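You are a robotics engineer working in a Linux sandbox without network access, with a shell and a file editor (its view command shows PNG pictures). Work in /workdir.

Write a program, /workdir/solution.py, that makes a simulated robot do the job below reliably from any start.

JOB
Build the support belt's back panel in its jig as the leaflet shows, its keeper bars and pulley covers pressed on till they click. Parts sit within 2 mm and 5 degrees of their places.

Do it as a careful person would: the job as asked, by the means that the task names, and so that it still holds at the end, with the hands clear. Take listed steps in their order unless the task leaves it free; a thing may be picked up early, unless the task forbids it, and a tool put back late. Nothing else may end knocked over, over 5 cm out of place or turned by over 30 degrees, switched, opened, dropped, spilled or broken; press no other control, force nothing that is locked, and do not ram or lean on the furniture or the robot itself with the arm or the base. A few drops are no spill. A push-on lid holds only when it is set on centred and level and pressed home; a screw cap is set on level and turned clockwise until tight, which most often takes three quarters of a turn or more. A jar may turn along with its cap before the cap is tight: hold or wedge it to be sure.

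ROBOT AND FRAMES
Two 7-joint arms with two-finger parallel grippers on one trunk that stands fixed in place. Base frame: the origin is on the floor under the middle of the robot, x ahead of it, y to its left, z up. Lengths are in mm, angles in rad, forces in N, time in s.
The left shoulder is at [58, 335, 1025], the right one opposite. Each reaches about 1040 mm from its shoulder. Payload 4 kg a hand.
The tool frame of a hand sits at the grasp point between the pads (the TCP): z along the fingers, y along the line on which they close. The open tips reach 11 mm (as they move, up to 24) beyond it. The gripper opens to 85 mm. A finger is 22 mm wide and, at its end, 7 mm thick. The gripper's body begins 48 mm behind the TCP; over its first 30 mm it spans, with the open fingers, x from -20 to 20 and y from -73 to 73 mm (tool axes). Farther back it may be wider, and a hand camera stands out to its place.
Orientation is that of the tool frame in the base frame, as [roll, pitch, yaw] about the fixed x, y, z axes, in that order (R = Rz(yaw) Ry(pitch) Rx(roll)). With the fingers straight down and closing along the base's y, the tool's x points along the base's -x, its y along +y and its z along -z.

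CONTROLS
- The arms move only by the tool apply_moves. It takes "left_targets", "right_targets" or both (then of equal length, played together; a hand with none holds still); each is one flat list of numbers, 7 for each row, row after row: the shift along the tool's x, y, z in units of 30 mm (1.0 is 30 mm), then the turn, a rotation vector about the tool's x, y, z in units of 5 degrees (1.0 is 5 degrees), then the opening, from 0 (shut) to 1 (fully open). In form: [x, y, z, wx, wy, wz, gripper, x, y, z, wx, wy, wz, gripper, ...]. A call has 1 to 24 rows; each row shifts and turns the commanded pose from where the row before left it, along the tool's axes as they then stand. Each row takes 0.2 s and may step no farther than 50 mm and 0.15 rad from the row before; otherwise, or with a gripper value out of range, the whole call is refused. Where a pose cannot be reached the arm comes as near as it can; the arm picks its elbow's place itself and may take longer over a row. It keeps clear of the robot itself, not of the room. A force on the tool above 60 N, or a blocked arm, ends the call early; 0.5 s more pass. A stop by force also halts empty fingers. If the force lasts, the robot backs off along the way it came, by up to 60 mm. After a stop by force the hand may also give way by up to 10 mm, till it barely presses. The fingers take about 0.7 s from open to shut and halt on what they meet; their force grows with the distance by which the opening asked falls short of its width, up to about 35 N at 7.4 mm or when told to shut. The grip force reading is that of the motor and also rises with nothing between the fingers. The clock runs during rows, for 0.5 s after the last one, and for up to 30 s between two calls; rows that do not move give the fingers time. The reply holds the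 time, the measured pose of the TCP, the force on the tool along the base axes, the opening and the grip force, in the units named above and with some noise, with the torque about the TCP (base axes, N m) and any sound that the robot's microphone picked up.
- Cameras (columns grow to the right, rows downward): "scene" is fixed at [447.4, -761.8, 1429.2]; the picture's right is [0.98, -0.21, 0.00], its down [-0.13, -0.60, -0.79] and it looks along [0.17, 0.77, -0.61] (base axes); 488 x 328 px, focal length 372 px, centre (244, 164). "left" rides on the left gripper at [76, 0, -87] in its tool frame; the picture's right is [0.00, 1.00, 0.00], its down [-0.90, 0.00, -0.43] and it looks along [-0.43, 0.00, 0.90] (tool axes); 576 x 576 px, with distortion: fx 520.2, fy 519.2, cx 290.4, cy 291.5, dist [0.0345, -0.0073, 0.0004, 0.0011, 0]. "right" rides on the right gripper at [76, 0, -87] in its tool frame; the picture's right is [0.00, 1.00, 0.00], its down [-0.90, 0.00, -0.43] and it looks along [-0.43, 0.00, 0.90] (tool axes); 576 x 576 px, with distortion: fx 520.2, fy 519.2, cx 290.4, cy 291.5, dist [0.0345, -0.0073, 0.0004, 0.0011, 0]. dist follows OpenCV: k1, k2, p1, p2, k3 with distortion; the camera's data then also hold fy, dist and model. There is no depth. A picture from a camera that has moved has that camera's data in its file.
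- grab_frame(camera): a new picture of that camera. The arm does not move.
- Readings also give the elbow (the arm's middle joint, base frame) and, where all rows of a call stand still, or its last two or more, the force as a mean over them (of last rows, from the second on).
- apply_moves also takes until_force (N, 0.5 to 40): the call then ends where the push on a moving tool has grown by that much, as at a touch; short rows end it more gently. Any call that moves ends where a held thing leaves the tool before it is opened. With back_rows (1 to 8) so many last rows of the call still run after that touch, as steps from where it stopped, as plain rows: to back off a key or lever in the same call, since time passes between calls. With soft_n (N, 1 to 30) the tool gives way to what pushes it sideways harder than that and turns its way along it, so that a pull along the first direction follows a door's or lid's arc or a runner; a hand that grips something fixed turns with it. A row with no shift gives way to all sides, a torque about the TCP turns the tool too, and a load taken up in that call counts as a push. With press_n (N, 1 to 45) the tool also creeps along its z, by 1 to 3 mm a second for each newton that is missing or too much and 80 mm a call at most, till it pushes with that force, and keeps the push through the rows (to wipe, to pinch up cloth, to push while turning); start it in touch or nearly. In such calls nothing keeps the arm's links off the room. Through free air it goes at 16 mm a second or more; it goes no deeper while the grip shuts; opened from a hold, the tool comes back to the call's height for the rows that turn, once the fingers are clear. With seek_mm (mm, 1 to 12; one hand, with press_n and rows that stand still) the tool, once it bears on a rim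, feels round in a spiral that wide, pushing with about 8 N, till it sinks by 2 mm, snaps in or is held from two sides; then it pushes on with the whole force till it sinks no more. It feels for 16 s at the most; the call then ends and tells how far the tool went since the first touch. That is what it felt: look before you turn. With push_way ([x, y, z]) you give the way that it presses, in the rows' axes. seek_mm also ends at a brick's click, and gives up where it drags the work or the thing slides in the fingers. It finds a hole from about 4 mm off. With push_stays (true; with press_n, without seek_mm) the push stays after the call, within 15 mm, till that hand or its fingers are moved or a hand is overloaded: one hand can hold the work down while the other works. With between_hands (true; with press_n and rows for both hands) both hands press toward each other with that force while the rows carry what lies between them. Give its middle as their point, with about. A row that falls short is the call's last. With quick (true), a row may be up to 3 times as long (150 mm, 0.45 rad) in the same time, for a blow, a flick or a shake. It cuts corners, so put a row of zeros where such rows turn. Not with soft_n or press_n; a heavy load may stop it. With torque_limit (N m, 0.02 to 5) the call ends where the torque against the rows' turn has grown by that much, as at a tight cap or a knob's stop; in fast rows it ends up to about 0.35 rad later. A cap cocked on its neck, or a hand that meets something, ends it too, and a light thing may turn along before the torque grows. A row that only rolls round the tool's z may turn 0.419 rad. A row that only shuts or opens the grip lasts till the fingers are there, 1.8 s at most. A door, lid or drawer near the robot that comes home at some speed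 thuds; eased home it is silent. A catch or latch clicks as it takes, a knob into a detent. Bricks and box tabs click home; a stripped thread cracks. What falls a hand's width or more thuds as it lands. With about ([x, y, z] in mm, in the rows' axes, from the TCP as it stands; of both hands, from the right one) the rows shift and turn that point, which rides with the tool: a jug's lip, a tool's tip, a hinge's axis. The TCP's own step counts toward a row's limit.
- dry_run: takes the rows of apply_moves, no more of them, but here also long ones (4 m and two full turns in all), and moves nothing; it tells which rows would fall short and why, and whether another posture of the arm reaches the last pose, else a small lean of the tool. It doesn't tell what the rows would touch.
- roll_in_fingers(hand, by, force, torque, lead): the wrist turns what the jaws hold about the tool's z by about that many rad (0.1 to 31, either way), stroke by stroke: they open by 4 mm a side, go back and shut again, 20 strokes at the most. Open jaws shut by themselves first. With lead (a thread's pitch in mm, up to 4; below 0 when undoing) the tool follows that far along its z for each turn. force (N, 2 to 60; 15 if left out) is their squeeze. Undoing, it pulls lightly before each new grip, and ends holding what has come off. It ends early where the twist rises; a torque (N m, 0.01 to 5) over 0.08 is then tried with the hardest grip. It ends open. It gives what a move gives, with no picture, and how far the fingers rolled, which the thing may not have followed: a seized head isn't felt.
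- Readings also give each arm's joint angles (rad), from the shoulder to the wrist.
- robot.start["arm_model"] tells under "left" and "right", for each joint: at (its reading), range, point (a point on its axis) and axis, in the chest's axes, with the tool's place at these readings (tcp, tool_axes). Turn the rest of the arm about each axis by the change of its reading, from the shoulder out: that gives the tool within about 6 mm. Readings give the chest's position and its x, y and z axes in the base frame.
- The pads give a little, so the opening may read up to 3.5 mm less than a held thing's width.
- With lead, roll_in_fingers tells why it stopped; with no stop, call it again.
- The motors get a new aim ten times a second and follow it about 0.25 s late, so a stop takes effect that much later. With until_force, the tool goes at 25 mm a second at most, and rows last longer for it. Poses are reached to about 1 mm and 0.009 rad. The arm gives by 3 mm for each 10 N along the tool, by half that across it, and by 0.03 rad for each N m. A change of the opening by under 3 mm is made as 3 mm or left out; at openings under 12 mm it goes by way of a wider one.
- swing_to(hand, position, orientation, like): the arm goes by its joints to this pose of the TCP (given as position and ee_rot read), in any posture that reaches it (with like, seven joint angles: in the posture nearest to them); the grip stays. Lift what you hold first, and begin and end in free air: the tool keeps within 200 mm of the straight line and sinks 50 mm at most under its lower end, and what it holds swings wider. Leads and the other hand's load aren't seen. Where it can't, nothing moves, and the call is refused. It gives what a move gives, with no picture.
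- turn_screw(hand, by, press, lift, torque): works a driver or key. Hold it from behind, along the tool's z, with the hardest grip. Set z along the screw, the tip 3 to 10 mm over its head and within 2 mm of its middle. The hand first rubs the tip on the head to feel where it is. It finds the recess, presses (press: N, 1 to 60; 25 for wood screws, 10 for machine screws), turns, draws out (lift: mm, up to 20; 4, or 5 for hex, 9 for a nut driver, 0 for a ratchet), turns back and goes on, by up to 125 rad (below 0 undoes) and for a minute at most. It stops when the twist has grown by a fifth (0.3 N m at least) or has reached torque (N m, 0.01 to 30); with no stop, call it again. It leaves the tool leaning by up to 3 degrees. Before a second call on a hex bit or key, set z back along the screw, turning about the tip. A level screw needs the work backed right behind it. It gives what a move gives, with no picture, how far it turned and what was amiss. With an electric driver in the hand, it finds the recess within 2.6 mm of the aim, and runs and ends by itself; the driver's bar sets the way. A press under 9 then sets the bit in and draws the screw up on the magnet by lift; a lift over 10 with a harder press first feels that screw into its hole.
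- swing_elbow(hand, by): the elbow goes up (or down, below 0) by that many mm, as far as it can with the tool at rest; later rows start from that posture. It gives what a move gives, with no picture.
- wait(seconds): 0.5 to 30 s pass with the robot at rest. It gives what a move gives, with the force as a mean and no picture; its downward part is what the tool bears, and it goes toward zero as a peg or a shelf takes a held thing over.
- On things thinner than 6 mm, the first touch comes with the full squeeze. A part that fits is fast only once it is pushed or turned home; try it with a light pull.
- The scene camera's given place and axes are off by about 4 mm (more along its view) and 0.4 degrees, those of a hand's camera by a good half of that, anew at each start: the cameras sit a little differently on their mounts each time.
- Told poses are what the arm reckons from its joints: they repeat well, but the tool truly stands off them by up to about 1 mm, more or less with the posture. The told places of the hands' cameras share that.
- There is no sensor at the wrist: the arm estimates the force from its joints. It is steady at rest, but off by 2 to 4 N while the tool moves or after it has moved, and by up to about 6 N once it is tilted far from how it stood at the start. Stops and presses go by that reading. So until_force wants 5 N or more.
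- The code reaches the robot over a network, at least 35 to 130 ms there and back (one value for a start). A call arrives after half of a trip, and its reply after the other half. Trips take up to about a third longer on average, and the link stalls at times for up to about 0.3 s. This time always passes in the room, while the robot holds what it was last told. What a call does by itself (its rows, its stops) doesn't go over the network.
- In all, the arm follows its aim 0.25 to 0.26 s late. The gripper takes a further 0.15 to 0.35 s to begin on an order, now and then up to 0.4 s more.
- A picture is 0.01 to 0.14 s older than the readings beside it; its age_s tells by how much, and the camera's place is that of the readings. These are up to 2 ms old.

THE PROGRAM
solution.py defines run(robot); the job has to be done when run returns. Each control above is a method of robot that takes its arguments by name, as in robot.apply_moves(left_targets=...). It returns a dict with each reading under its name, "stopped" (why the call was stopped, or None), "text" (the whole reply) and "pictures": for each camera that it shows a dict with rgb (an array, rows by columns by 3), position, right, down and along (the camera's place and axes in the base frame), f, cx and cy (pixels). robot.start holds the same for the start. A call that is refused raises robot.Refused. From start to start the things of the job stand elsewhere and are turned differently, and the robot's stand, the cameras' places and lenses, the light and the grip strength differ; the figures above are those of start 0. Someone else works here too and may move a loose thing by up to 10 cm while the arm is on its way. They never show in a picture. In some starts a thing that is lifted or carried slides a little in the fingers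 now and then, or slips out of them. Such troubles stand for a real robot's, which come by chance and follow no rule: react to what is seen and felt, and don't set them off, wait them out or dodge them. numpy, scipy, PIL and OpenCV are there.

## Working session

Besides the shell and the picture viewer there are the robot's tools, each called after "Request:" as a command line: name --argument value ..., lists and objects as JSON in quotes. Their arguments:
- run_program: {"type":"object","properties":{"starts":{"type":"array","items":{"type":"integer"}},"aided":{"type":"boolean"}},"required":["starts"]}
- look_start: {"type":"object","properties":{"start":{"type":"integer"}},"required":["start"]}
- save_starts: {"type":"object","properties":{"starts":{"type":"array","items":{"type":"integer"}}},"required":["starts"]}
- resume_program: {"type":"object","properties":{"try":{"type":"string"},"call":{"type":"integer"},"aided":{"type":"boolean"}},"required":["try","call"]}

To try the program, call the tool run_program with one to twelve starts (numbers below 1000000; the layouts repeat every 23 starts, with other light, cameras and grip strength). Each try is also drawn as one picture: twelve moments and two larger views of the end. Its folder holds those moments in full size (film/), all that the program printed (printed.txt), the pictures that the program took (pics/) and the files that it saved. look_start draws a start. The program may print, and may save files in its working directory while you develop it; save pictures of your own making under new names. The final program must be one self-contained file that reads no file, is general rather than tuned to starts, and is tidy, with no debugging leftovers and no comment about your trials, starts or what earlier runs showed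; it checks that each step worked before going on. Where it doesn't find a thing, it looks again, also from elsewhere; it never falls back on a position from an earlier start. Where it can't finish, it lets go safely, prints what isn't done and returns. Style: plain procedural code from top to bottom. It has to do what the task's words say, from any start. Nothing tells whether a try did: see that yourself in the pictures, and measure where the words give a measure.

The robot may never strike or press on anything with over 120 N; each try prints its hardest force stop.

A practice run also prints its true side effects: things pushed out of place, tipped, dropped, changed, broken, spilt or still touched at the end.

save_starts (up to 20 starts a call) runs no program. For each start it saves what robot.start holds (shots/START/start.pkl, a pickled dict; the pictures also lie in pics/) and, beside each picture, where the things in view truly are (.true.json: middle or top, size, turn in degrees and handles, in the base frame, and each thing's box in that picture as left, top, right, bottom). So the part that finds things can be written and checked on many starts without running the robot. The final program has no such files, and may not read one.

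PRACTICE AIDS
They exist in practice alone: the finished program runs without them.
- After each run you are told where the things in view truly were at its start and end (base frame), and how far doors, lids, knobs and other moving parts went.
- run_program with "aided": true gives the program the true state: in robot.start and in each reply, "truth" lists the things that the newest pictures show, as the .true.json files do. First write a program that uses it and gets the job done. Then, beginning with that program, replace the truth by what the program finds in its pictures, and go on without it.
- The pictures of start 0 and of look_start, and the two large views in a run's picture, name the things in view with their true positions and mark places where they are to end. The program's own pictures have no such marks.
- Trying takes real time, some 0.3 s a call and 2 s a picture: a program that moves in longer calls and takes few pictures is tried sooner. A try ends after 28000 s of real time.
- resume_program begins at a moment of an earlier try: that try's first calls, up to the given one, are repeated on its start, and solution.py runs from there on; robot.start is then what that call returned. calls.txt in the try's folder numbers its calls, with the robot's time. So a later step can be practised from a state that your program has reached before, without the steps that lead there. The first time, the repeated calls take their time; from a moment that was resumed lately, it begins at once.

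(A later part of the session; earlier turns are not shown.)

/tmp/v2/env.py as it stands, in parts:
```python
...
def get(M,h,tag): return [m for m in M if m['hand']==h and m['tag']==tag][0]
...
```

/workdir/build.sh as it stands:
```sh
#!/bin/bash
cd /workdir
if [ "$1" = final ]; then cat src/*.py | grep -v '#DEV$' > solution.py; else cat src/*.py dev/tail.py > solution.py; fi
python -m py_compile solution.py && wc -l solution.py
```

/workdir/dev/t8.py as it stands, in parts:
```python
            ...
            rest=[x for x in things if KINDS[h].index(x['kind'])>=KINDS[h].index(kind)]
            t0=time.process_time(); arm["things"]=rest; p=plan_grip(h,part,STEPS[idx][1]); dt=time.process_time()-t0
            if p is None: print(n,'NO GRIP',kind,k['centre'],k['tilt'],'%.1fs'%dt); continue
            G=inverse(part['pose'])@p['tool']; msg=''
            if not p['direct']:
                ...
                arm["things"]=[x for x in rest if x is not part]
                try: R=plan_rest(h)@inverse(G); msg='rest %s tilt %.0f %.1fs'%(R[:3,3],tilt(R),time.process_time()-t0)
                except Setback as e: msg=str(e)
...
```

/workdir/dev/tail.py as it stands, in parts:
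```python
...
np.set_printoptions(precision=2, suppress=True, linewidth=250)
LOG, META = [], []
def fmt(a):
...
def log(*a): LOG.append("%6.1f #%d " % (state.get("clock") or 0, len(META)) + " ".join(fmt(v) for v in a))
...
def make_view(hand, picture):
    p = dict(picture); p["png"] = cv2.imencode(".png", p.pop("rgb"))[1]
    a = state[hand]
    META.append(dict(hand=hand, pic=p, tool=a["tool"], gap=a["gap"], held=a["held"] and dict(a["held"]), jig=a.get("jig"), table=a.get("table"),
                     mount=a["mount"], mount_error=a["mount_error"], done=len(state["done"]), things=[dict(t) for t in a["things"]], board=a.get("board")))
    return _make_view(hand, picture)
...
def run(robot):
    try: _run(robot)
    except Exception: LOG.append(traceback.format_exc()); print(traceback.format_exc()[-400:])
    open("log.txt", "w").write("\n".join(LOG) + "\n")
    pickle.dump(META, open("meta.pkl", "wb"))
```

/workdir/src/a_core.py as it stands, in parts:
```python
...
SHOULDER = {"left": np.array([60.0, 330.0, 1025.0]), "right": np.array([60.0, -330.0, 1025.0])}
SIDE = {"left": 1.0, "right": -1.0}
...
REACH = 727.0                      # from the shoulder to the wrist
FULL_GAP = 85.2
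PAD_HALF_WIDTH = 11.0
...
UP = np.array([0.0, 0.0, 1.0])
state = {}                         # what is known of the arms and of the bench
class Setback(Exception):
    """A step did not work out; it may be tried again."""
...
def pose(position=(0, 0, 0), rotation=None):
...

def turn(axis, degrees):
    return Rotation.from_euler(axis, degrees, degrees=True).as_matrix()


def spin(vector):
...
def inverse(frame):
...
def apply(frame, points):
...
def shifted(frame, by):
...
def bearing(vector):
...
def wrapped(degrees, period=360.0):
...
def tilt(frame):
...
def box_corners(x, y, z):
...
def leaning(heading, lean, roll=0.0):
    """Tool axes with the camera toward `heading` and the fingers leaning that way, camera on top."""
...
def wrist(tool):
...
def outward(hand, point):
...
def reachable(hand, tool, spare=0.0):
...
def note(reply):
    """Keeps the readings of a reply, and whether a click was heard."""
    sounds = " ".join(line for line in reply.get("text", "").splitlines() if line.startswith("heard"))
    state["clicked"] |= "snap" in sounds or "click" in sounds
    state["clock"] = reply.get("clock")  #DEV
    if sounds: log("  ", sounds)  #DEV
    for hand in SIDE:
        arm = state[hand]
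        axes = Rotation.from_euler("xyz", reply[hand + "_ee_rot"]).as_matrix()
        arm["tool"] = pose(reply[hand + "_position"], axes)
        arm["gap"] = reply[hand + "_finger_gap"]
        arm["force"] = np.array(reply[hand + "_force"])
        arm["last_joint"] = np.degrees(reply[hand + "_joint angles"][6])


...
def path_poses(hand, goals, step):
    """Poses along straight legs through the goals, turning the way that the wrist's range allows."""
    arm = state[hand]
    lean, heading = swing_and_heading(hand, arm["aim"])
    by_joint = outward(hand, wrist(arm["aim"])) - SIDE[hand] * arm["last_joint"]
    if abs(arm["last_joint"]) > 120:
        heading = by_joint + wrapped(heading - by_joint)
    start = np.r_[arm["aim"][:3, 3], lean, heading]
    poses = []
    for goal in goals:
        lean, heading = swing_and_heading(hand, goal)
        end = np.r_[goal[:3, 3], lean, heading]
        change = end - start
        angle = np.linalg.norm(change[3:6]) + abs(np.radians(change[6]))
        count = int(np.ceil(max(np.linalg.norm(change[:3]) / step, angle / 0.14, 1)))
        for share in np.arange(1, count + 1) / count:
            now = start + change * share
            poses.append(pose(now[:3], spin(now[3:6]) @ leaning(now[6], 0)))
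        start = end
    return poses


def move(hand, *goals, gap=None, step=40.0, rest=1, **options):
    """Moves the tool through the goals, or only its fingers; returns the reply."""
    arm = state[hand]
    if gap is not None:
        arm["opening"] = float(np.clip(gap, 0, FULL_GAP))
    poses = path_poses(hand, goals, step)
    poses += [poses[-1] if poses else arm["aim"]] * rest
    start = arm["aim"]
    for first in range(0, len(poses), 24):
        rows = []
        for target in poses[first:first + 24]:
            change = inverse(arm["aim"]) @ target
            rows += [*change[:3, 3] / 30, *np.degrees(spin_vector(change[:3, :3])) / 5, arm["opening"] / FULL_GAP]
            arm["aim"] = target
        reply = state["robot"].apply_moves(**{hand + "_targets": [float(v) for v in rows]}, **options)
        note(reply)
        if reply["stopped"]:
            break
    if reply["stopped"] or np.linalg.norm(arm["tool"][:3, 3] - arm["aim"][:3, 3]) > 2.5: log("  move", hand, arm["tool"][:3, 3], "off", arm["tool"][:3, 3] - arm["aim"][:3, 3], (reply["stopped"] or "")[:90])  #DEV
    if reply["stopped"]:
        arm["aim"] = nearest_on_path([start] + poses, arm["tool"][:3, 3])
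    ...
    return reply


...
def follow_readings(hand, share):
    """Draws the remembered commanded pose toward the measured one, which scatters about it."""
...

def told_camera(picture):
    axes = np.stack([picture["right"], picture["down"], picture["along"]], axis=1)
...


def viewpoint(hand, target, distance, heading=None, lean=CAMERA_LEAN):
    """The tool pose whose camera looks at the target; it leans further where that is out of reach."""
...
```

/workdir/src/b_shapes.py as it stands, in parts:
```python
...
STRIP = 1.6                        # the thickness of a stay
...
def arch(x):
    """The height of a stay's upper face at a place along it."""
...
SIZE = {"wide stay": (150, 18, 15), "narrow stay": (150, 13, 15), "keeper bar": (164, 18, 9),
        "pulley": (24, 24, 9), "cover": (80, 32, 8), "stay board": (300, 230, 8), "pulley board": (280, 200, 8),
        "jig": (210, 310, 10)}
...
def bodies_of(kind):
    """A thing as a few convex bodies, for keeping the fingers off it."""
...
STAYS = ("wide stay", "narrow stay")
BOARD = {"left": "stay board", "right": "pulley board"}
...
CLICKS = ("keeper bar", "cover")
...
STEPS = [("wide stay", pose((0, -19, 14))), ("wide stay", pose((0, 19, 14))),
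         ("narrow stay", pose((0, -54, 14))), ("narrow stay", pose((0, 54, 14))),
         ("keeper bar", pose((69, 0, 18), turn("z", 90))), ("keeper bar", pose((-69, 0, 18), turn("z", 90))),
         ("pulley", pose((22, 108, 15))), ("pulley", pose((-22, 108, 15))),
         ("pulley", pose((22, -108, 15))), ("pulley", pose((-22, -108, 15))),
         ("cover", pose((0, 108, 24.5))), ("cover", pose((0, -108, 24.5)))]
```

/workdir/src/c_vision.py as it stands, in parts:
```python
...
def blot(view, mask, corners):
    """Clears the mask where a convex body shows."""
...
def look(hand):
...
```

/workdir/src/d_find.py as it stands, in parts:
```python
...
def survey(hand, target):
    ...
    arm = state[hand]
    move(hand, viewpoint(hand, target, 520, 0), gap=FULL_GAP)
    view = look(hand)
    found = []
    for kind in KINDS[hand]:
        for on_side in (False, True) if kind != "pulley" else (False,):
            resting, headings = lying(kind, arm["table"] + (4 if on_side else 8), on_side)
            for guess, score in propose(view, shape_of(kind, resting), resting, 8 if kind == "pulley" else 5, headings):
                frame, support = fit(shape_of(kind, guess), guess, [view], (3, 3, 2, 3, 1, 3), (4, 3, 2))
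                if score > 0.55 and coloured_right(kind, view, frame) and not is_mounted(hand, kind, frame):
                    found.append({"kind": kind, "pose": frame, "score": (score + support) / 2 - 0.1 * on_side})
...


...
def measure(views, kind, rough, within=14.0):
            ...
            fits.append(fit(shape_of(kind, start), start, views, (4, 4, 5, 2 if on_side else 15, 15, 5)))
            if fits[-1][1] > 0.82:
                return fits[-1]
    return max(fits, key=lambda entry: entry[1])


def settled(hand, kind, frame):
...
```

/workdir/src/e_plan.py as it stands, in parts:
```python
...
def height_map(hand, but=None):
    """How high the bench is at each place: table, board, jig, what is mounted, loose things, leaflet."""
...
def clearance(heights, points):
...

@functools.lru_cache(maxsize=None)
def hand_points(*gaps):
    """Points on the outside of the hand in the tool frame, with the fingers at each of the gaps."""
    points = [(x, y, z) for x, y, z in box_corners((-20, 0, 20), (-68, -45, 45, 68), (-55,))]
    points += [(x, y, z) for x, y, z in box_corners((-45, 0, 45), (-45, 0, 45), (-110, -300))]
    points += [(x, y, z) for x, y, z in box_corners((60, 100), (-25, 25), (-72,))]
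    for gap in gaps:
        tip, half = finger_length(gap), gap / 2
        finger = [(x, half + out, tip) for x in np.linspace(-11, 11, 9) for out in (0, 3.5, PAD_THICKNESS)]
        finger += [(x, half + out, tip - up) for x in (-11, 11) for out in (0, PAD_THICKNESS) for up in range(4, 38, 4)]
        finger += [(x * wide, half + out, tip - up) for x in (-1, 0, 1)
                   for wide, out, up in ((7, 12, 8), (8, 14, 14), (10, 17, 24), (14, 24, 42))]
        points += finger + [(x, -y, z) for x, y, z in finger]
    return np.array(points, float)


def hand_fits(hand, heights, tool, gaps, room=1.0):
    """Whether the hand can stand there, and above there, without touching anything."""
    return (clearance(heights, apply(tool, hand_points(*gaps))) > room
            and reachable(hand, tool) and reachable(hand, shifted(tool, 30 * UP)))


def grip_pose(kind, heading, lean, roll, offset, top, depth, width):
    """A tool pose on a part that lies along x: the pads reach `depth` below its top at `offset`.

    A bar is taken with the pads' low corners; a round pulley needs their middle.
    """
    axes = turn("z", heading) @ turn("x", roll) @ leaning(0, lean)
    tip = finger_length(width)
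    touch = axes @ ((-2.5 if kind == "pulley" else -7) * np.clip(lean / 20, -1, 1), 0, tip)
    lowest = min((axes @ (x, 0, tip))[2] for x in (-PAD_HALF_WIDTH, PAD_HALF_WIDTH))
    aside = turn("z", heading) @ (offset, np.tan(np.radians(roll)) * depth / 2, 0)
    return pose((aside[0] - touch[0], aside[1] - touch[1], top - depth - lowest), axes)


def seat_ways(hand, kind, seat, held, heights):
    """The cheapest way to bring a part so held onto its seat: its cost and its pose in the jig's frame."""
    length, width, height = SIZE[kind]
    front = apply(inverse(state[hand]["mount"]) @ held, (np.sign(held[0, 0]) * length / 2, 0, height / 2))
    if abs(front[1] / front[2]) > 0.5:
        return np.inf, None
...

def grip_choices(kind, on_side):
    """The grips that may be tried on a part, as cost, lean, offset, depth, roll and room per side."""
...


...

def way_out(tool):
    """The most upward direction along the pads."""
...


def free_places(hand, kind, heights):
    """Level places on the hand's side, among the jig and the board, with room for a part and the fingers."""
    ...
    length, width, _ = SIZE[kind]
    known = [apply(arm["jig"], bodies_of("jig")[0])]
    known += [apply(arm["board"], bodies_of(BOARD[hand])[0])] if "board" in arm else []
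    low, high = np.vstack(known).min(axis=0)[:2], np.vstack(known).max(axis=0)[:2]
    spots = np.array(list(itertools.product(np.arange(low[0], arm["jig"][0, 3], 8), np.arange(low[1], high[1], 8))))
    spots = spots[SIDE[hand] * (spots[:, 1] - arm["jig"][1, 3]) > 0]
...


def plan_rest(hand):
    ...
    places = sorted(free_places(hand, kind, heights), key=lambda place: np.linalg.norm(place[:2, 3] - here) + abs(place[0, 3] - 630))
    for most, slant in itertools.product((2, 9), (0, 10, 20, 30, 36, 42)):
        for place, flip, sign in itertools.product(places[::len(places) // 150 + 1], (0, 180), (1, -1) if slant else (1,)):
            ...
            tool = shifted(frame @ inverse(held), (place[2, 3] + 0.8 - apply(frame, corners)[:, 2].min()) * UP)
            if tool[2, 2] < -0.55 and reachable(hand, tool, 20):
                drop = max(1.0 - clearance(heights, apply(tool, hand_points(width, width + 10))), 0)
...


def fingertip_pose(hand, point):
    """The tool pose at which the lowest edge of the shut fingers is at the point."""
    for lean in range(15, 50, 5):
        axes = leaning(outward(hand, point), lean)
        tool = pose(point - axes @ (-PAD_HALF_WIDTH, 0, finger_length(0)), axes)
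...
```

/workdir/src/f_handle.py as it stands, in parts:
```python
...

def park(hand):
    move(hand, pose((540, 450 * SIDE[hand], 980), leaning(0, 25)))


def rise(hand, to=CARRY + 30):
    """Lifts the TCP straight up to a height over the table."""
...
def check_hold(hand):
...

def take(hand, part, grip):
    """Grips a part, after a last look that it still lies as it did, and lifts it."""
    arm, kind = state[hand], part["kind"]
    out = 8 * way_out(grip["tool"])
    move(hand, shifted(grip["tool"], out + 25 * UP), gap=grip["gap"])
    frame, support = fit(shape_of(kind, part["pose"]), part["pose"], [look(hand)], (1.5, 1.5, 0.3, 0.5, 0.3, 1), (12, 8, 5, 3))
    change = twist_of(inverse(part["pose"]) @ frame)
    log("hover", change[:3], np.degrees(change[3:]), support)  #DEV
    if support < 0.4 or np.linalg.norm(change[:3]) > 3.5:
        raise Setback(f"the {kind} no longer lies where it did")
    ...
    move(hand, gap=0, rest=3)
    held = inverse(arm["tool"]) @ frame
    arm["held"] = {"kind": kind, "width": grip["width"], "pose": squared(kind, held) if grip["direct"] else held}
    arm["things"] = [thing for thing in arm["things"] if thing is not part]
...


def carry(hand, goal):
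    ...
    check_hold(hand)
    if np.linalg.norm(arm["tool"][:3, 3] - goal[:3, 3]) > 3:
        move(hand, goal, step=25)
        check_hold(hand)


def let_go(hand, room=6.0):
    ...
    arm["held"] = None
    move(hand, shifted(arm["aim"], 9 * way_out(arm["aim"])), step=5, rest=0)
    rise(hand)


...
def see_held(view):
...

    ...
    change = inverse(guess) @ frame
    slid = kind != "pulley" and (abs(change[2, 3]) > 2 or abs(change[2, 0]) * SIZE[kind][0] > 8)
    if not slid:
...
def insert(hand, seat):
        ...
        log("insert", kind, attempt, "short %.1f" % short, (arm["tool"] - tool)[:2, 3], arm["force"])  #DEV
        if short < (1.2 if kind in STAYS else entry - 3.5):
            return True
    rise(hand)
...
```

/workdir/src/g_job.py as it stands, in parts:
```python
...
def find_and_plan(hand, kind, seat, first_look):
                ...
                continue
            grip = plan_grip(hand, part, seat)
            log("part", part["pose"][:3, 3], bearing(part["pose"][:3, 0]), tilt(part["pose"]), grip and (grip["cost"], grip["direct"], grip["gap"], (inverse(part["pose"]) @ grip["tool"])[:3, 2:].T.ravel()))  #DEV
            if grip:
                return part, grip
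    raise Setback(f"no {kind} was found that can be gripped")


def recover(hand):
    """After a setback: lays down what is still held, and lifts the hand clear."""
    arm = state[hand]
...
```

```bash
cd /workdir && python - <<'EOF'
def sub(path, old, new, count=1):
    s=open(path).read()
    assert old in s, (path, old)
    open(path,'w').write(s.replace(old,new,count))
# --- core: joints, model
sub('src/a_core.py','''        arm["last_joint"] = np.degrees(reply[hand + "_joint angles"][6])
''','''        arm["joints"] = np.array(reply[hand + "_joint angles"])
''')
sub('src/a_core.py','''    by_joint = outward(hand, wrist(arm["aim"])) - SIDE[hand] * arm["last_joint"]
    if abs(arm["last_joint"]) > 120:
''','''    last_joint = np.degrees(arm["joints"][6])
    by_joint = outward(hand, wrist(arm["aim"])) - SIDE[hand] * last_joint
    if abs(last_joint) > 120:
''')
sub('src/a_core.py','''def turn(axis, degrees):''','''@functools.lru_cache(maxsize=4096)
def turn(axis, degrees):''')
sub('src/a_core.py','''def told_camera(picture):''','''def arrived(hand, goal):
    return np.linalg.norm(state[hand]["tool"][:3, 3] - goal[:3, 3]) < 3


def tool_at(hand, joints):
    """The tool pose at these joint angles, by the arm's model."""
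    start = state["robot"].start
    model = start["arm_model"][hand]
    frame = pose(model["tcp"], np.transpose(model["tool_axes"]))
    for point, axis, change in list(zip(model["point"], model["axis"], joints - model["at"]))[::-1]:
        frame = pose(point, spin(change * np.array(axis))) @ shifted(frame, np.negative(point))
    return pose(start["chest position"], np.transpose(start["chest axes"])) @ frame


def park(hand):
    """Takes a hand aside. A wrist that has flipped over on its way is swung back there, hop by hop."""
    arm = state[hand]
    move(hand, pose((540, 450 * SIDE[hand], 980), leaning(0, 25)))
    posture = arm.setdefault("posture", arm["joints"])
    if arm["joints"][5] < 0:
        log("UNWIND", arm["joints"], posture)  #DEV
        for joints in np.linspace(arm["joints"], posture, 6)[1:]:
            tool = tool_at(hand, joints)
            angles = Rotation.from_matrix(tool[:3, :3]).as_euler("xyz")
            note(state["robot"].swing_to(hand=hand, position=tool[:3, 3].tolist(), orientation=angles.tolist(), like=joints.tolist()))
            arm["aim"] = arm["tool"].copy()


def told_camera(picture):''')
sub('src/f_handle.py','''def park(hand):
    move(hand, pose((540, 450 * SIDE[hand], 980), leaning(0, 25)))


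''','')
sub('src/a_core.py','''    if reply["stopped"] or np.linalg.norm(arm["tool"][:3, 3] - arm["aim"][:3, 3]) > 2.5: log(''','''    TRACE.append((state["clock"], hand, arm["tool"], arm["joints"], reply[hand + "_elbow"]))  #DEV
    if reply["stopped"] or np.linalg.norm(arm["tool"][:3, 3] - arm["aim"][:3, 3]) > 2.5: log(''')
sub('dev/tail.py','LOG, META = [], []','LOG, META, TRACE = [], [], []')
sub('dev/tail.py','''    pickle.dump(META, open("meta.pkl", "wb"))''','''    pickle.dump(META, open("meta.pkl", "wb")); pickle.dump(TRACE, open("trace.pkl", "wb"))''')
sub('dev/tail.py','''mount=a["mount"],''','''posture=a.get("posture"), mount=a["mount"],''')
# --- survey
sub('src/d_find.py','''    move(hand, viewpoint(hand, target, 520, 0), gap=FULL_GAP)
    view = look(hand)
    found = []
''','''    move(hand, viewpoint(hand, target, 520, 0), gap=FULL_GAP)
    if arm["joints"][5] < 0:
        park(hand)
        move(hand, viewpoint(hand, target, 520, 0))
    view = look(hand)
    for side in (1, -1):
        blot(view, view["clear"], apply(arm["jig"], box_corners((side * 84, side * 108), (-84, 84), (10, 16))))
    found = []
''')
sub('src/d_find.py','''            if fits[-1][1] > 0.82:
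                return fits[-1]
    return max(fits, key=lambda entry: entry[1])
''','''            if fits[-1][1] > 0.82:
                return fits[-1]
    frame, support = max(fits, key=lambda entry: entry[1])
    return frame, support + 0.15 * (on_side and kind in STAYS)
''')
# --- planning
s=open('src/e_plan.py').read()
i=s.index('def grip_choices'); j=s.index('def way_out')
s=s[:i]+'''@functools.lru_cache(maxsize=None)
def grip_choices(kind, on_side):
    """The grips that may be tried on a part, cheapest first.

    Each is its cost, the tool's lean along the part, the offset from its middle, the pads' depth, the
    roll about the part, the skew by which the pads turn it as they shut, and their room on each side.
    """
    length, width, height = SIZE[kind]
    reach = 0 if kind == "pulley" or on_side else 16 if kind in STAYS else length / 2 - 16
    offsets = np.arange(-(reach // 8), reach // 8 + 1) * 8
    deepest = min(width - 4, 9) if on_side else 8 if kind in STAYS else height - 1.5
    slants = [(roll, 0) for roll in ((0, 4, -4, 8, -8) if kind in STAYS else (0, 4, -4, 8, -8, 13, -13, 18, -18))]
    slants += [(0, skew) for skew in (15, -15, 30, -30, 42, -42) if kind in CLICKS and not on_side]
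    return sorted((abs(lean - (5 if on_side else 27)) / 12 + abs(offset) / (length / 6) + less / 1.5
                   + abs(roll) / 3 + abs(skew) / 10 + (6 - room) / 2, lean, offset, deepest - less, roll, skew, room)
                  for lean in range(-30, 51, 5) for offset in offsets for less in (0, 1.5, 3)
                  for roll, skew in slants for room in (6, 4, 2.5))


def slides_freely(kind, heights, frames):
    """Whether a part can go through these poses without running into anything."""
    length, width, _ = SIZE[kind]
    underside = box_corners(np.linspace(-length / 2, length / 2, 24), np.linspace(-width / 2, width / 2, 5), (0,))
    room = [clearance(heights, apply(frame, underside * (0.7 if kind == "pulley" else 1))) for frame in frames]
    return min(room) > min(room[0], 0) - 2


def plan_grip(hand, kind, frame, seat, heights, worst=np.inf):
    """The best grip on a part. One that cannot serve for mounting it serves to lay it down elsewhere."""
    _, width, height = SIZE[kind]
    on_side, level = tilt(frame) > 60, np.eye(4)
    if on_side:
        up = np.sign(frame[2, 1])
        pinch, height, width = (arch(0) - STRIP / 2, width, STRIP) if kind in STAYS else (height / 2, width, height)
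        level = pose((0, -up * height / 2, pinch), turn("x", -90 * up))
    seat_costs, best = {}, {"cost": worst}
    for cost, lean, offset, depth, roll, skew, room in grip_choices(kind, on_side):
        if cost >= best["cost"]:
            break
        top = arch(offset) + 0.5 if kind in STAYS and not on_side else height
        slant = np.radians(np.abs([roll, skew]))
        gap = round(width / np.cos(slant[1]) + np.tan(slant) @ (depth, 2 * PAD_HALF_WIDTH) + 2 * room)
        for heading in range(0, 360, 15) if kind == "pulley" else (0, 180):
            pivot = turn("z", heading) @ (offset, 0, 0)
            turns = [pose(pivot - turn("z", by) @ pivot, turn("z", by)) for by in (0, skew / 2, skew)]
            tool = frame @ turns[-1] @ level @ grip_pose(kind, heading, lean, roll, offset, top, depth, width)
            if tool[2, 2] > -0.55 or not hand_fits(hand, heights, tool, (width, gap)):
                continue
            if not hand_fits(hand, heights, shifted(tool, 8 * way_out(tool)), (gap,)):
                continue
            if skew and not slides_freely(kind, heights, [frame @ change for change in turns]):
                continue
            if (lean, offset, depth) not in seat_costs:
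                square = inverse(grip_pose(kind, 0, lean, 0, offset, top, depth, width))
                seat_costs[lean, offset, depth] = seat_ways(hand, kind, seat, square, heights)[0] if lean >= 15 else np.inf
            mounting = np.inf if on_side or abs(roll) > 4 else seat_costs[lean, offset, depth]
            twist = abs(wrapped(bearing(tool[:3, 0]) - outward(hand, tool[:3, 3])))
            total = cost + min(mounting, 7.0) + twist / 200 + abs(tool[2, 1]) * 2
            if total < best["cost"]:
                best = {"cost": total, "tool": tool, "turn": turns[-1], "gap": gap, "width": width, "direct": mounting <= 7.0}
    return best if "tool" in best else None


def plan_drag(hand, part, seat):
    """Where to press on a part that cannot be gripped, and the way to draw it so that it can be."""
    kind, frame = part["kind"], part["pose"]
    _, width, height = SIZE[kind]
    heights, (low, high) = height_map(hand, but=part), bench_corners(hand)
    on_side = tilt(frame) > 60
    top = apply(frame, (0, np.sign(frame[2, 1]) * width / 2, height * 0.7) if on_side else (0, 0, height))
    ahead = outward(hand, top)
    tool = fingertip_pose(hand, top, ahead + wrapped(bearing(frame[:3, 0]) - ahead, 180) * (kind in STAYS))
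    for worst, distance, heading in itertools.product((4, 12, 20), (20, 35, 55, 80), range(0, 360, 30)):
        way = distance * turn("z", heading)[:, 0]
        end = (top + way)[:2]
        if (np.all(end > np.minimum(low + (20, -40), top[:2])) and np.all(end < np.maximum(high + 40, top[:2]))
                and slides_freely(kind, heights, [shifted(frame, way * share) for share in np.linspace(0, 1, 9)])
                and all(hand_fits(hand, heights, shifted(tool, way * share), (0,), -1.0) for share in (0, 0.5, 1))
                and plan_grip(hand, kind, shifted(frame, way * 0.75), seat, heights, worst)):
            return tool, way
    return None


'''+s[j:]
s=s.replace('''def free_places(hand, kind, heights):''','''def bench_corners(hand):
    """The lowest and highest x and y of the jig and the hand's board: between them there is table."""
    arm = state[hand]
    known = [apply(arm["jig"], bodies_of("jig")[0])]
    known += [apply(arm["board"], bodies_of(BOARD[hand])[0])] if "board" in arm else []
    return np.vstack(known).min(axis=0)[:2], np.vstack(known).max(axis=0)[:2]


def free_places(hand, kind, heights):''')
s=s.replace('''    known = [apply(arm["jig"], bodies_of("jig")[0])]
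    known += [apply(arm["board"], bodies_of(BOARD[hand])[0])] if "board" in arm else []
    low, high = np.vstack(known).min(axis=0)[:2], np.vstack(known).max(axis=0)[:2]
''','''    low, high = bench_corners(hand)
''')
s=s.replace('(0, 10, 20, 30, 36, 42)','(0, 10, 20, 28, 34, 40)').replace('if tool[2, 2] < -0.55 and reachable(hand, tool, 20):','if tool[2, 2] < -0.45 and reachable(hand, tool, 20):')
s=s.replace('''def fingertip_pose(hand, point):''','''def fingertip_pose(hand, point, heading=None):''').replace('''axes = leaning(outward(hand, point), lean)''','''axes = leaning(outward(hand, point) if heading is None else heading, lean)''')
s=s.replace('''    return (clearance(heights, apply(tool, hand_points(*gaps))) > room
            and reachable(hand, tool) and reachable(hand, shifted(tool, 30 * UP)))''','''    return (np.linalg.norm(wrist(tool) - SHOULDER[hand]) < REACH and clearance(heights, apply(tool, hand_points(*gaps))) > room
            and reachable(hand, tool) and reachable(hand, shifted(tool, 30 * UP)))''')
open('src/e_plan.py','w').write(s)
# --- handling
sub('src/f_handle.py','''    move(hand, shifted(grip["tool"], out + 25 * UP), gap=grip["gap"])
''','''    above = shifted(grip["tool"], out + 25 * UP)
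    move(hand, above, gap=grip["gap"])
    if not arrived(hand, above):
        move(hand, shifted(arm["aim"], 60 * UP))
        park(hand)
        move(hand, shifted(above, 60 * UP), above)
    if not arrived(hand, above):
        raise Setback(f"the arm does not reach the {kind}")
''')
sub('src/f_handle.py','if support < 0.4 or np.linalg.norm(change[:3]) > 3.5:','if support < 0.25 or np.linalg.norm(change[:3]) > 3.5:')
sub('src/f_handle.py','held = inverse(arm["tool"]) @ frame\n','held = inverse(arm["tool"]) @ frame @ grip["turn"]\n')
sub('src/f_handle.py','''    if np.linalg.norm(arm["tool"][:3, 3] - goal[:3, 3]) > 3:
        move(hand, goal, step=25)
        check_hold(hand)
''','''    if not arrived(hand, goal) or abs(arm["joints"][6]) > 2.9:
        log("DETOUR", arm["joints"])  #DEV
        park(hand)
        move(hand, shifted(bend[1], 60 * UP), bend[1], goal, step=25)
        check_hold(hand)
    if not arrived(hand, goal):
        raise Setback(f"the arm does not reach the place for the {arm['held']['kind']}")


def drag(hand, tool, way):
    """Presses on a part with the shut fingers and draws it along the bench."""
    arm = state[hand]
    move(hand, shifted(tool, 35 * UP), gap=0)
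    move(hand, shifted(tool, 9 * UP), step=15, rest=0)
    if move(hand, shifted(tool, -4 * UP), step=1.5, rest=0, until_force=6)["stopped"]:
        move(hand, shifted(arm["aim"], way), step=2.5, press_n=6, push_way=(-UP @ arm["aim"][:3, :3]).tolist())
        follow_readings(hand, 1.0)
    rise(hand)
''')
sub('src/f_handle.py','move(hand, shifted(arm["aim"], 9 * way_out(arm["aim"])), step=5, rest=0)','move(hand, shifted(arm["aim"], 18 * way_out(arm["aim"])), step=6, rest=0)')
sub('src/f_handle.py','abs(change[2, 3]) > 2 or','abs(change[2, 3]) > 3.2 or')
sub('src/f_handle.py','''        if short < (1.2 if kind in STAYS else entry - 3.5):
''','''        if np.linalg.norm((arm["tool"] - tool)[:2, 3]) < 4 and short < (1.2 + 0.45 * attempt if kind in STAYS else entry - 3.5):
''')
sub('src/g_job.py','''            grip = plan_grip(hand, part, seat)
''','''            grip = plan_grip(hand, kind, part["pose"], seat, height_map(hand, but=part))
''')
sub('src/g_job.py','''            if grip:
                return part, grip
''','''            if grip:
                return part, grip
            pull = plan_drag(hand, part, seat)
            log("DRAG", pull and pull[1])  #DEV
            if pull:
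                return part, {"drag": pull}
''')
sub('src/g_job.py','''            take(hand, part, grip)
''','''            if "drag" in grip:
                drag(hand, *grip["drag"])
                first_look = part["pose"][:3, 3] + grip["drag"][1]
                continue
            take(hand, part, grip)
''')
sub('dev/t8.py','p=plan_grip(h,part,STEPS[idx][1])',"p=plan_grip(h,kind,part['pose'],STEPS[idx][1],height_map(h,but=part))")
sub('dev/t8.py',"""print(n,'NO GRIP',kind,k['centre'],k['tilt'],'%.1fs'%dt); continue""","""d=plan_drag(h,part,STEPS[idx][1]); print(n,'NO GRIP',kind,k['centre'],k['tilt'],'%.1fs'%dt,'drag',d and d[1],'%.1fs'%(time.process_time()-t0)); continue""")
sub('dev/t8.py',"""G=inverse(part['pose'])@p['tool']; msg=''""","""G=inverse(part['pose']@p['turn'])@p['tool']; msg='skew %.0f '%bearing(p['turn'][:3,0])""")
sub('dev/t8.py',"msg='rest","msg+='rest")
EOF
./build.sh && cd dev && (timeout 570 python t8.py $(seq 46 57) > /tmp/a.txt 2>&1 & timeout 570 python t8.py $(seq 58 68) > /tmp/b.txt 2>&1; wait); cat /tmp/a.txt /tmp/b.txt | cut -c1-190
```

```text
1472 solution.py
46 keeper bar [811.0, 409.0, 752.0] 0 cost 4.4 True gap 37 at [-8.1   0.   27.56] z [ 0.57 -0.   -0.82] 0.5s skew 15 
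47 keeper bar [791.0, 356.0, 752.0] 0 cost 8.4 True gap 31 at [-8.1  1.4 27.5] z [ 0.57 -0.06 -0.82] 5.8s skew 0 
47 NO GRIP keeper bar [868.0, 399.0, 752.0] 16 3.7s drag [ -0. -20.   0.] 76.7s
48 keeper bar [731.0, 234.0, 752.0] 0 cost 5.1 True gap 30 at [-10.14   0.    27.04] z [ 0.64 -0.   -0.77] 2.1s skew 0 
48 keeper bar [810.0, 241.0, 752.0] 0 cost 7.5 True gap 30 at [-10.14  -1.39  28.48] z [ 0.64  0.05 -0.76] 3.0s skew 0 
48 pulley [540.0, -327.0, 751.0] 41 cost 4.2 True gap 36 at [ 5.1  -6.09 29.22] z [-0.27  0.33 -0.9 ] 0.3s skew 0 
49 keeper bar [758.0, 270.0, 752.0] 0 cost 4.9 True gap 30 at [-8.1   0.   29.06] z [ 0.57 -0.   -0.82] 1.1s skew 0 
49 keeper bar [843.0, 307.0, 752.0] 12 cost 9.2 True gap 56 at [-44.1    0.    26.33] z [ 0.71 -0.   -0.71] 3.0s skew 42 
49 cover [817.0, -309.0, 752.0] 0 cost 3.8 True gap 44 at [-35.52  -0.    25.75] z [ 0.71  0.   -0.71] 0.1s skew 0 
50 keeper bar [761.0, 284.0, 752.0] 0 cost 3.9 True gap 30 at [-8.1   0.   27.56] z [ 0.57 -0.   -0.82] 0.7s skew 0 
50 keeper bar [840.0, 341.0, 744.0] 0 cost 13.8 False gap 45 at [-74.14   0.    27.04] z [ 0.64 -0.   -0.77] 4.1s skew 30 rest [636.53 351.51 747.64] tilt 0 0.1s
51 keeper bar [820.0, 376.0, 752.0] 0 cost 5.5 True gap 37 at [-34.    -0.    27.88] z [-0.5   0.   -0.87] 0.7s skew -15 
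52 keeper bar [743.0, 241.0, 752.0] 0 cost 5.0 True gap 30 at [-10.14   0.    27.04] z [ 0.64 -0.   -0.77] 2.1s skew 0 
52 keeper bar [790.0, 321.0, 752.0] 0 cost 4.9 True gap 30 at [-10.14   0.    27.04] z [ 0.64 -0.   -0.77] 1.7s skew 0 
53 keeper bar [760.0, 291.0, 752.0] 0 cost 4.9 True gap 30 at [-8.1   0.   29.06] z [ 0.57 -0.   -0.82] 1.1s skew 0 
53 keeper bar [805.0, 333.0, 752.0] 0 cost 3.8 True gap 30 at [-8.1   0.   27.56] z [ 0.57 -0.   -0.82] 0.4s skew 0 
54 keeper bar [760.0, 180.0, 752.0] 0 cost 4.9 True gap 30 at [-10.14   0.    27.04] z [ 0.64 -0.   -0.77] 1.3s skew 0 
54 NO GRIP keeper bar [532.0, 231.0, 749.0] 38 4.3s drag None 4.3s
54 cover [546.0, -296.0, 750.0] 22 cost 4.8 True gap 44 at [ 3.5   1.56 30.2 ] z [-0.42 -0.06 -0.9 ] 0.2s skew 0 
55 keeper bar [784.0, 464.0, 752.0] 0 cost 3.7 True gap 37 at [ 8.1  -0.   27.56] z [-0.57  0.   -0.82] 0.2s skew -15 
56 keeper bar [790.0, 355.0, 752.0] 0 cost 3.7 True gap 37 at [-8.1  -0.   27.56] z [ 0.57 -0.   -0.82] 0.2s skew -15 
57 keeper bar [811.0, 359.0, 752.0] 0 cost 4.0 True gap 37 at [-0.1   0.   27.56] z [ 0.57 -0.   -0.82] 0.2s skew -15 
1.1737858710000069
58 keeper bar [774.0, 358.0, 752.0] 0 cost 6.3 True gap 30 at [ 8.1  -1.45 29.  ] z [-0.57  0.06 -0.82] 2.7s skew 0 
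58 keeper bar [816.0, 259.0, 752.0] 0 cost 9.3 True gap 45 at [34.    0.   27.88] z [ 0.5  -0.   -0.87] 4.0s skew -30 
59 EXTRA wide stay [635.78 247.44 747.84] 0.51 tilt 0
59 keeper bar [755.0, 255.0, 752.0] 0 cost 4.9 True gap 30 at [-8.1   0.   29.06] z [ 0.57 -0.   -0.82] 1.0s skew 0 
59 keeper bar [845.0, 318.0, 752.0] 7 cost 3.8 True gap 30 at [-8.1   0.   27.56] z [ 0.57 -0.   -0.82] 0.4s skew 0 
60 wide stay [696.0, 94.0, 749.0] 90 cost 7.1 False gap 14 at [-0.35 24.84 13.7 ] z [ 0.09 -1.   -0.  ] 0.2s skew 0 rest [679.81  85.84 749.58] tilt 34 0.2s
60 keeper bar [741.0, 234.0, 752.0] 0 cost 5.9 True gap 30 at [-44.1    0.    26.33] z [ 0.71 -0.   -0.71] 3.2s skew 0 
60 keeper bar [815.0, 312.0, 752.0] 0 cost 6.4 True gap 37 at [-10.14   0.    27.04] z [ 0.64 -0.   -0.77] 2.1s skew 15 
60 BAD pulley True [-1.24  1.66  1.65] 38 37
60 pulley [546.0, -315.0, 750.0] 37 cost 4.1 True gap 36 at [ 5.1  -6.09 29.22] z [-0.27  0.33 -0.9 ] 0.4s skew 0 
61 keeper bar [757.0, 216.0, 752.0] 0 cost 6.0 True gap 30 at [-10.14   0.    28.54] z [ 0.64 -0.   -0.77] 1.8s skew 0 
61 keeper bar [792.0, 286.0, 752.0] 0 cost 7.3 True gap 37 at [44.1   0.   26.33] z [-0.71  0.   -0.71] 2.9s skew 15 
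62 keeper bar [757.0, 282.0, 752.0] 0 cost 5.0 True gap 30 at [-8.1   0.   29.06] z [ 0.57 -0.   -0.82] 1.5s skew 0 
62 keeper bar [838.0, 352.0, 752.0] 0 cost 6.7 True gap 45 at [-8.1   0.   27.56] z [ 0.57 -0.   -0.82] 1.6s skew 30 
64 keeper bar [746.0, 224.0, 752.0] 0 cost 5.1 True gap 30 at [-10.14   0.    27.04] z [ 0.64 -0.   -0.77] 2.1s skew 0 
64 keeper bar [798.0, 228.0, 752.0] 0 cost 6.4 True gap 37 at [-10.14   0.    27.04] z [ 0.64 -0.   -0.77] 2.1s skew 15 
65 keeper bar [769.0, 257.0, 752.0] 0 cost 5.2 True gap 31 at [ 8.1  1.4 27.5] z [-0.57 -0.06 -0.82] 1.7s skew 0 
65 keeper bar [821.0, 256.0, 752.0] 0 cost 13.3 False gap 31 at [ 9.67  3.17 30.67] z [-0.34 -0.13 -0.93] 5.2s skew 0 rest [631.33 254.65 747.91] tilt 0 0.1s
66 keeper bar [824.0, 417.0, 752.0] 9 cost 3.7 True gap 37 at [-8.1  -0.   27.56] z [ 0.57 -0.   -0.82] 0.3s skew -15 
67 keeper bar [723.0, 425.0, 750.0] 33 cost 7.1 True gap 30 at [-22.    -1.54  30.82] z [ 0.5   0.06 -0.86] 2.0s skew 0 
68 EXTRA narrow stay [744.09  62.23 732.16] 0.56 tilt 32
68 keeper bar [748.0, 191.0, 752.0] 0 cost 6.1 True gap 30 at [-10.14  -0.    28.54] z [ 0.64 -0.   -0.77] 2.2s skew 0 
68 keeper bar [813.0, 271.0, 752.0] 0 cost 6.5 True gap 37 at [-10.14   0.    27.04] z [ 0.64 -0.   -0.77] 1.9s skew -15 
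1.1464777709999936
```

```bash
cd /workdir && python - <<'EOF'
def sub(path, old, new, count=1):
    s=open(path).read()
    assert old in s, (path, old)
    open(path,'w').write(s.replace(old,new,count))
sub('src/e_plan.py','''    slants = [(roll, 0) for roll in ((0, 4, -4, 8, -8) if kind in STAYS else (0, 4, -4, 8, -8, 13, -13, 18, -18))]
    slants += [(0, skew) for skew in (15, -15, 30, -30, 42, -42) if kind in CLICKS and not on_side]
''','''    slants = {(sign * roll, 0) for sign in (1, -1) for roll in (0, 4, 8, 13, 18, 24, 30, 36) if roll < 10 or kind not in STAYS}
    slants |= {(0, sign * skew) for sign in (1, -1) for skew in (15, 30, 42) if kind in CLICKS and not on_side}
''')
sub('src/e_plan.py','''        slant = np.radians(np.abs([roll, skew]))
        gap = round(width / np.cos(slant[1]) + np.tan(slant) @ (depth, 2 * PAD_HALF_WIDTH) + 2 * room)
''','''        rolled, skewed = np.radians([abs(roll), abs(skew)])
        gap = round(width * np.cos(rolled) / np.cos(skewed) + depth * np.sin(rolled) + 2 * PAD_HALF_WIDTH * np.tan(skewed) + 2 * room)
''')
EOF
./build.sh && cd dev && (timeout 570 python t8.py 47 > /tmp/a.txt 2>&1 & timeout 570 python t8.py 54 > /tmp/b.txt 2>&1; wait); cat /tmp/a.txt /tmp/b.txt | cut -c1-190
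```

```text
1472 solution.py
47 keeper bar [791.0, 356.0, 752.0] 0 cost 8.4 True gap 30 at [-8.1  1.4 27.5] z [ 0.57 -0.06 -0.82] 5.8s skew 0 
47 keeper bar [868.0, 399.0, 752.0] 16 cost 24.6 False gap 29 at [60.15 12.95 25.94] z [ 0.42 -0.53 -0.73] 5.2s skew 0 rest [654.88 384.89 751.5 ] tilt 20 0.2s
1.2303418324999988
54 keeper bar [760.0, 180.0, 752.0] 0 cost 4.9 True gap 30 at [-10.14   0.    27.04] z [ 0.64 -0.   -0.77] 1.7s skew 0 
54 keeper bar [532.0, 231.0, 749.0] 38 cost 18.2 False gap 30 at [-3.85  9.09 28.71] z [ 0.42 -0.37 -0.83] 7.6s skew 0 rest [626.13 228.81 750.13] tilt 10 0.1s
54 cover [546.0, -296.0, 750.0] 22 cost 4.8 True gap 44 at [ 3.5   1.56 30.2 ] z [-0.42 -0.06 -0.9 ] 0.3s skew 0 
1.322544927500001
```

Request:
run_program --starts '[1,3,4,8,14]'

```text
start 1: the program ran to its end; ended at 894 s after 563 calls; force stops 0; side effects: none; picture: runs/022_start1/film.png
truly, at the start (base frame, mm): wide stay middle [658.0, 386.0, 755.0], turned -81.0 degrees; wide stay middle [676.0, 280.0, 755.0], turned -81.0 degrees; narrow stay middle [667.0, 333.0, 755.0], turned -81.0 degrees; narrow stay middle [684.0, 229.0, 755.0], turned -81.0 degrees; lace pulley middle [746.0, -244.0, 752.0], turned -23.0 degrees; lace pulley middle [633.0, -245.0, 752.0], turned 118.0 degrees; lace pulley middle [665.0, -301.0, 752.0], turned 42.0 degrees; lace pulley middle [609.0, -167.0, 750.0], turned 98.0 degrees; keeper bar middle [791.0, 355.0, 752.0], turned -100.0 degrees; pulley cover middle [765.0, -197.0, 752.0], turned -100.0 degrees; keeper bar middle [868.0, 398.0, 752.0], turned 87.0 degrees; pulley cover middle [719.0, -320.0, 752.0], turned -2.0 degrees; pulley board middle [736.0, -287.0, 744.0], turned -99.0 degrees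; back shell middle [770.0, 5.0, 760.0], turned -90.0 degrees; stay board middle [725.0, 316.0, 744.0], turned -81.0 degrees; panel jig middle [770.0, 5.0, 748.0], turned -90.0 degrees
truly, at the end (base frame, mm): wide stay middle [768.0, -23.0, 761.0], turned -90.0 degrees; wide stay middle [767.0, 16.0, 761.0], turned -90.0 degrees; narrow stay middle [768.0, -58.0, 761.0], turned -90.0 degrees; narrow stay middle [768.0, 41.0, 760.0], turned -37.0 degrees; lace pulley middle [746.0, -244.0, 752.0], turned -23.0 degrees; lace pulley middle [633.0, -245.0, 752.0], turned 118.0 degrees; lace pulley middle [665.0, -301.0, 752.0], turned 42.0 degrees; lace pulley middle [609.0, -167.0, 750.0], turned 98.0 degrees; keeper bar middle [631.0, 8.0, 744.0], turned 90.0 degrees; pulley cover middle [765.0, -197.0, 752.0], turned -100.0 degrees; keeper bar middle [868.0, 398.0, 752.0], turned 87.0 degrees; pulley cover middle [719.0, -320.0, 752.0], turned -2.0 degrees; stay board middle [725.0, 316.0, 744.0], turned -81.0 degrees; pulley board middle [736.0, -287.0, 744.0], turned -99.0 degrees
Trying again: the wide stay no longer lies where it did.
Stopping: a keeper bar could not be mounted.
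Not mounted: keeper bar, keeper bar, pulley, pulley, pulley, pulley, cover, cover.

start 3: the program ran to its end; ended at 624 s after 408 calls; force stops 0; side effects: none; picture: runs/022_start3/film.png
truly, at the start (base frame, mm): wide stay middle [631.0, 337.0, 755.0], turned -84.0 degrees; wide stay middle [642.0, 230.0, 755.0], turned -84.0 degrees; narrow stay middle [636.0, 283.0, 755.0], turned -84.0 degrees; narrow stay middle [613.0, 164.0, 755.0], turned -73.0 degrees; lace pulley middle [535.0, -216.0, 744.0], turned -158.0 degrees; lace pulley middle [545.0, -283.0, 750.0], turned 91.0 degrees; lace pulley middle [749.0, -362.0, 752.0], turned 3.0 degrees; lace pulley middle [558.0, -370.0, 752.0], turned 127.0 degrees; keeper bar middle [758.0, 270.0, 752.0], turned -84.0 degrees; pulley cover middle [729.0, -284.0, 752.0], turned 77.0 degrees; keeper bar middle [843.0, 306.0, 752.0], turned -66.0 degrees; pulley cover middle [817.0, -309.0, 752.0], turned -154.0 degrees; stay board middle [694.0, 263.0, 744.0], turned -84.0 degrees; pulley board middle [690.0, -330.0, 744.0], turned -90.0 degrees; back shell middle [720.0, -45.0, 760.0], turned -90.0 degrees; panel jig middle [720.0, -45.0, 748.0], turned -90.0 degrees
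truly, at the end (base frame, mm): wide stay middle [720.0, -64.0, 761.0], turned -90.0 degrees; wide stay middle [720.0, -26.0, 761.0], turned -90.0 degrees; narrow stay middle [719.0, 8.0, 761.0], turned -90.0 degrees; narrow stay middle [719.0, -100.0, 761.0], turned -90.0 degrees; keeper bar middle [788.0, -46.0, 763.0], turned -90.0 degrees; pulley cover middle [719.0, 62.0, 769.0], turned 90.0 degrees; keeper bar middle [650.0, -46.0, 763.0], turned -90.0 degrees; pulley cover middle [719.0, -154.0, 769.0], turned -90.0 degrees; pulley board middle [690.0, -330.0, 744.0], turned -90.0 degrees; stay board middle [694.0, 263.0, 744.0], turned -84.0 degrees
Trying again: the keeper bar no longer lies where it did.
The back panel is built.

start 4: the program ran to its end; ended at 778 s after 495 calls; force stops 0; side effects: none; picture: runs/022_start4/film.png
truly, at the start (base frame, mm): wide stay middle [621.0, 351.0, 755.0], turned -90.0 degrees; wide stay middle [621.0, 243.0, 755.0], turned -90.0 degrees; narrow stay middle [621.0, 297.0, 755.0], turned -90.0 degrees; narrow stay middle [627.0, 209.0, 755.0], turned 86.0 degrees; lace pulley middle [678.0, -322.0, 752.0], turned 22.0 degrees; lace pulley middle [563.0, -312.0, 752.0], turned -34.0 degrees; lace pulley middle [708.0, -232.0, 752.0], turned -68.0 degrees; lace pulley middle [554.0, -382.0, 752.0], turned 67.0 degrees; keeper bar middle [761.0, 284.0, 752.0], turned 79.0 degrees; pulley cover middle [790.0, -280.0, 752.0], turned -143.0 degrees; keeper bar middle [840.0, 342.0, 744.0], turned -90.0 degrees; pulley cover middle [801.0, -378.0, 752.0], turned 87.0 degrees; pulley board middle [692.0, -332.0, 744.0], turned -88.0 degrees; stay board middle [676.0, 271.0, 744.0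], turned -90.0 degrees; back shell middle [720.0, -45.0, 760.0], turned -90.0 degrees; panel jig middle [720.0, -45.0, 748.0], turned -90.0 degrees
truly, at the end (base frame, mm): wide stay middle [719.0, -27.0, 761.0], turned -90.0 degrees; wide stay middle [719.0, -65.0, 761.0], turned -90.0 degrees; narrow stay middle [720.0, -100.0, 761.0], turned -90.0 degrees; narrow stay middle [719.0, 8.0, 761.0], turned 90.0 degrees; lace pulley middle [697.0, -153.0, 759.0], turned -68.0 degrees; keeper bar middle [788.0, -46.0, 763.0], turned 90.0 degrees; pulley cover middle [719.0, 62.0, 769.0], turned -89.0 degrees; keeper bar middle [650.0, -46.0, 763.0], turned -90.0 degrees; pulley cover middle [719.0, -154.0, 769.0], turned 91.0 degrees; pulley board middle [594.0, -317.0, 744.0], turned -98.0 degrees; stay board middle [664.0, 264.0, 744.0], turned -89.0 degrees
Trying again: the keeper bar is not between the fingers.
Trying again: the keeper bar is not between the fingers.
The back panel is built.

start 8: the program ran to its end; ended at 606 s after 353 calls; force stops 0; side effects: none; picture: runs/022_start8/film.png
truly, at the start (base frame, mm): wide stay middle [631.0, 280.0, 755.0], turned -88.0 degrees; wide stay middle [636.0, 172.0, 755.0], turned -88.0 degrees; narrow stay middle [634.0, 226.0, 755.0], turned -88.0 degrees; narrow stay middle [638.0, 120.0, 755.0], turned -88.0 degrees; lace pulley middle [820.0, -362.0, 752.0], turned -13.0 degrees; lace pulley middle [692.0, -328.0, 752.0], turned 27.0 degrees; lace pulley middle [677.0, -431.0, 752.0], turned -88.0 degrees; lace pulley middle [602.0, -329.0, 752.0], turned 44.0 degrees; keeper bar middle [760.0, 180.0, 752.0], turned -75.0 degrees; pulley cover middle [747.0, -427.0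, 752.0], turned 74.0 degrees; keeper bar middle [532.0, 231.0, 749.0], turned -88.0 degrees; pulley cover middle [546.0, -296.0, 750.0], turned -179.0 degrees; pulley board middle [695.0, -390.0, 744.0], turned -88.0 degrees; back shell middle [720.0, -95.0, 760.0], turned -90.0 degrees; panel jig middle [720.0, -95.0, 748.0], turned -90.0 degrees; stay board middle [690.0, 202.0, 744.0], turned -88.0 degrees
truly, at the end (base frame, mm): wide stay middle [720.0, -115.0, 761.0], turned -90.0 degrees; wide stay middle [721.0, -77.0, 761.0], turned -90.0 degrees; narrow stay middle [720.0, -150.0, 761.0], turned -90.0 degrees; narrow stay middle [721.0, -42.0, 761.0], turned -90.0 degrees; lace pulley middle [692.0, -328.0, 752.0], turned 27.0 degrees; lace pulley middle [677.0, -431.0, 752.0], turned -88.0 degrees; lace pulley middle [602.0, -329.0, 752.0], turned 44.0 degrees; keeper bar middle [760.0, 180.0, 752.0], turned -75.0 degrees; pulley cover middle [747.0, -427.0, 752.0], turned 74.0 degrees; keeper bar middle [643.0, 157.0, 757.0], turned -30.0 degrees; pulley cover middle [546.0, -296.0, 750.0], turned -179.0 degrees; pulley board middle [695.0, -390.0, 744.0], turned -88.0 degrees; stay board middle [690.0, 202.0, 744.0], turned -88.0 degrees
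Trying again: the keeper bar is not between the fingers.
Stopping: a keeper bar could not be mounted.
Not mounted: keeper bar, keeper bar, pulley, pulley, pulley, pulley, cover, cover.

start 14: the program ran to its end; ended at 647 s after 423 calls; force stops 0; side effects: none; picture: runs/022_start14/film.png
truly, at the start (base frame, mm): wide stay middle [617.0, 307.0, 755.0], turned -87.0 degrees; wide stay middle [696.0, 94.0, 749.0], turned 91.0 degrees; narrow stay middle [620.0, 253.0, 755.0], turned -87.0 degrees; narrow stay middle [625.0, 147.0, 755.0], turned -87.0 degrees; lace pulley middle [625.0, -303.0, 752.0], turned 115.0 degrees; lace pulley middle [576.0, -258.0, 744.0], turned -90.0 degrees; lace pulley middle [552.0, -367.0, 752.0], turned -118.0 degrees; lace pulley middle [546.0, -315.0, 750.0], turned -23.0 degrees; keeper bar middle [741.0, 234.0, 752.0], turned -87.0 degrees; pulley cover middle [797.0, -309.0, 752.0], turned 179.0 degrees; keeper bar middle [815.0, 312.0, 752.0], turned 99.0 degrees; pulley cover middle [640.0, -410.0, 752.0], turned -96.0 degrees; back shell middle [720.0, -95.0, 760.0], turned -90.0 degrees; pulley board middle [690.0, -380.0, 744.0], turned -90.0 degrees; panel jig middle [720.0, -95.0, 748.0], turned -90.0 degrees; stay board middle [676.0, 230.0, 744.0], turned -87.0 degrees
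truly, at the end (base frame, mm): wide stay middle [720.0, -114.0, 761.0], turned -90.0 degrees; wide stay middle [720.0, -77.0, 761.0], turned -90.0 degrees; narrow stay middle [719.0, -150.0, 761.0], turned -90.0 degrees; narrow stay middle [720.0, -41.0, 761.0], turned -90.0 degrees; keeper bar middle [788.0, -96.0, 763.0], turned -90.0 degrees; pulley cover middle [719.0, -204.0, 769.0], turned 90.0 degrees; keeper bar middle [650.0, -95.0, 763.0], turned 90.0 degrees; pulley cover middle [719.0, 12.0, 769.0], turned -90.0 degrees; pulley board middle [691.0, -380.0, 744.0], turned -90.0 degrees; stay board middle [676.0, 230.0, 744.0], turned -87.0 degrees
Trying again: the pulley is not between the fingers.
The back panel is built.
```

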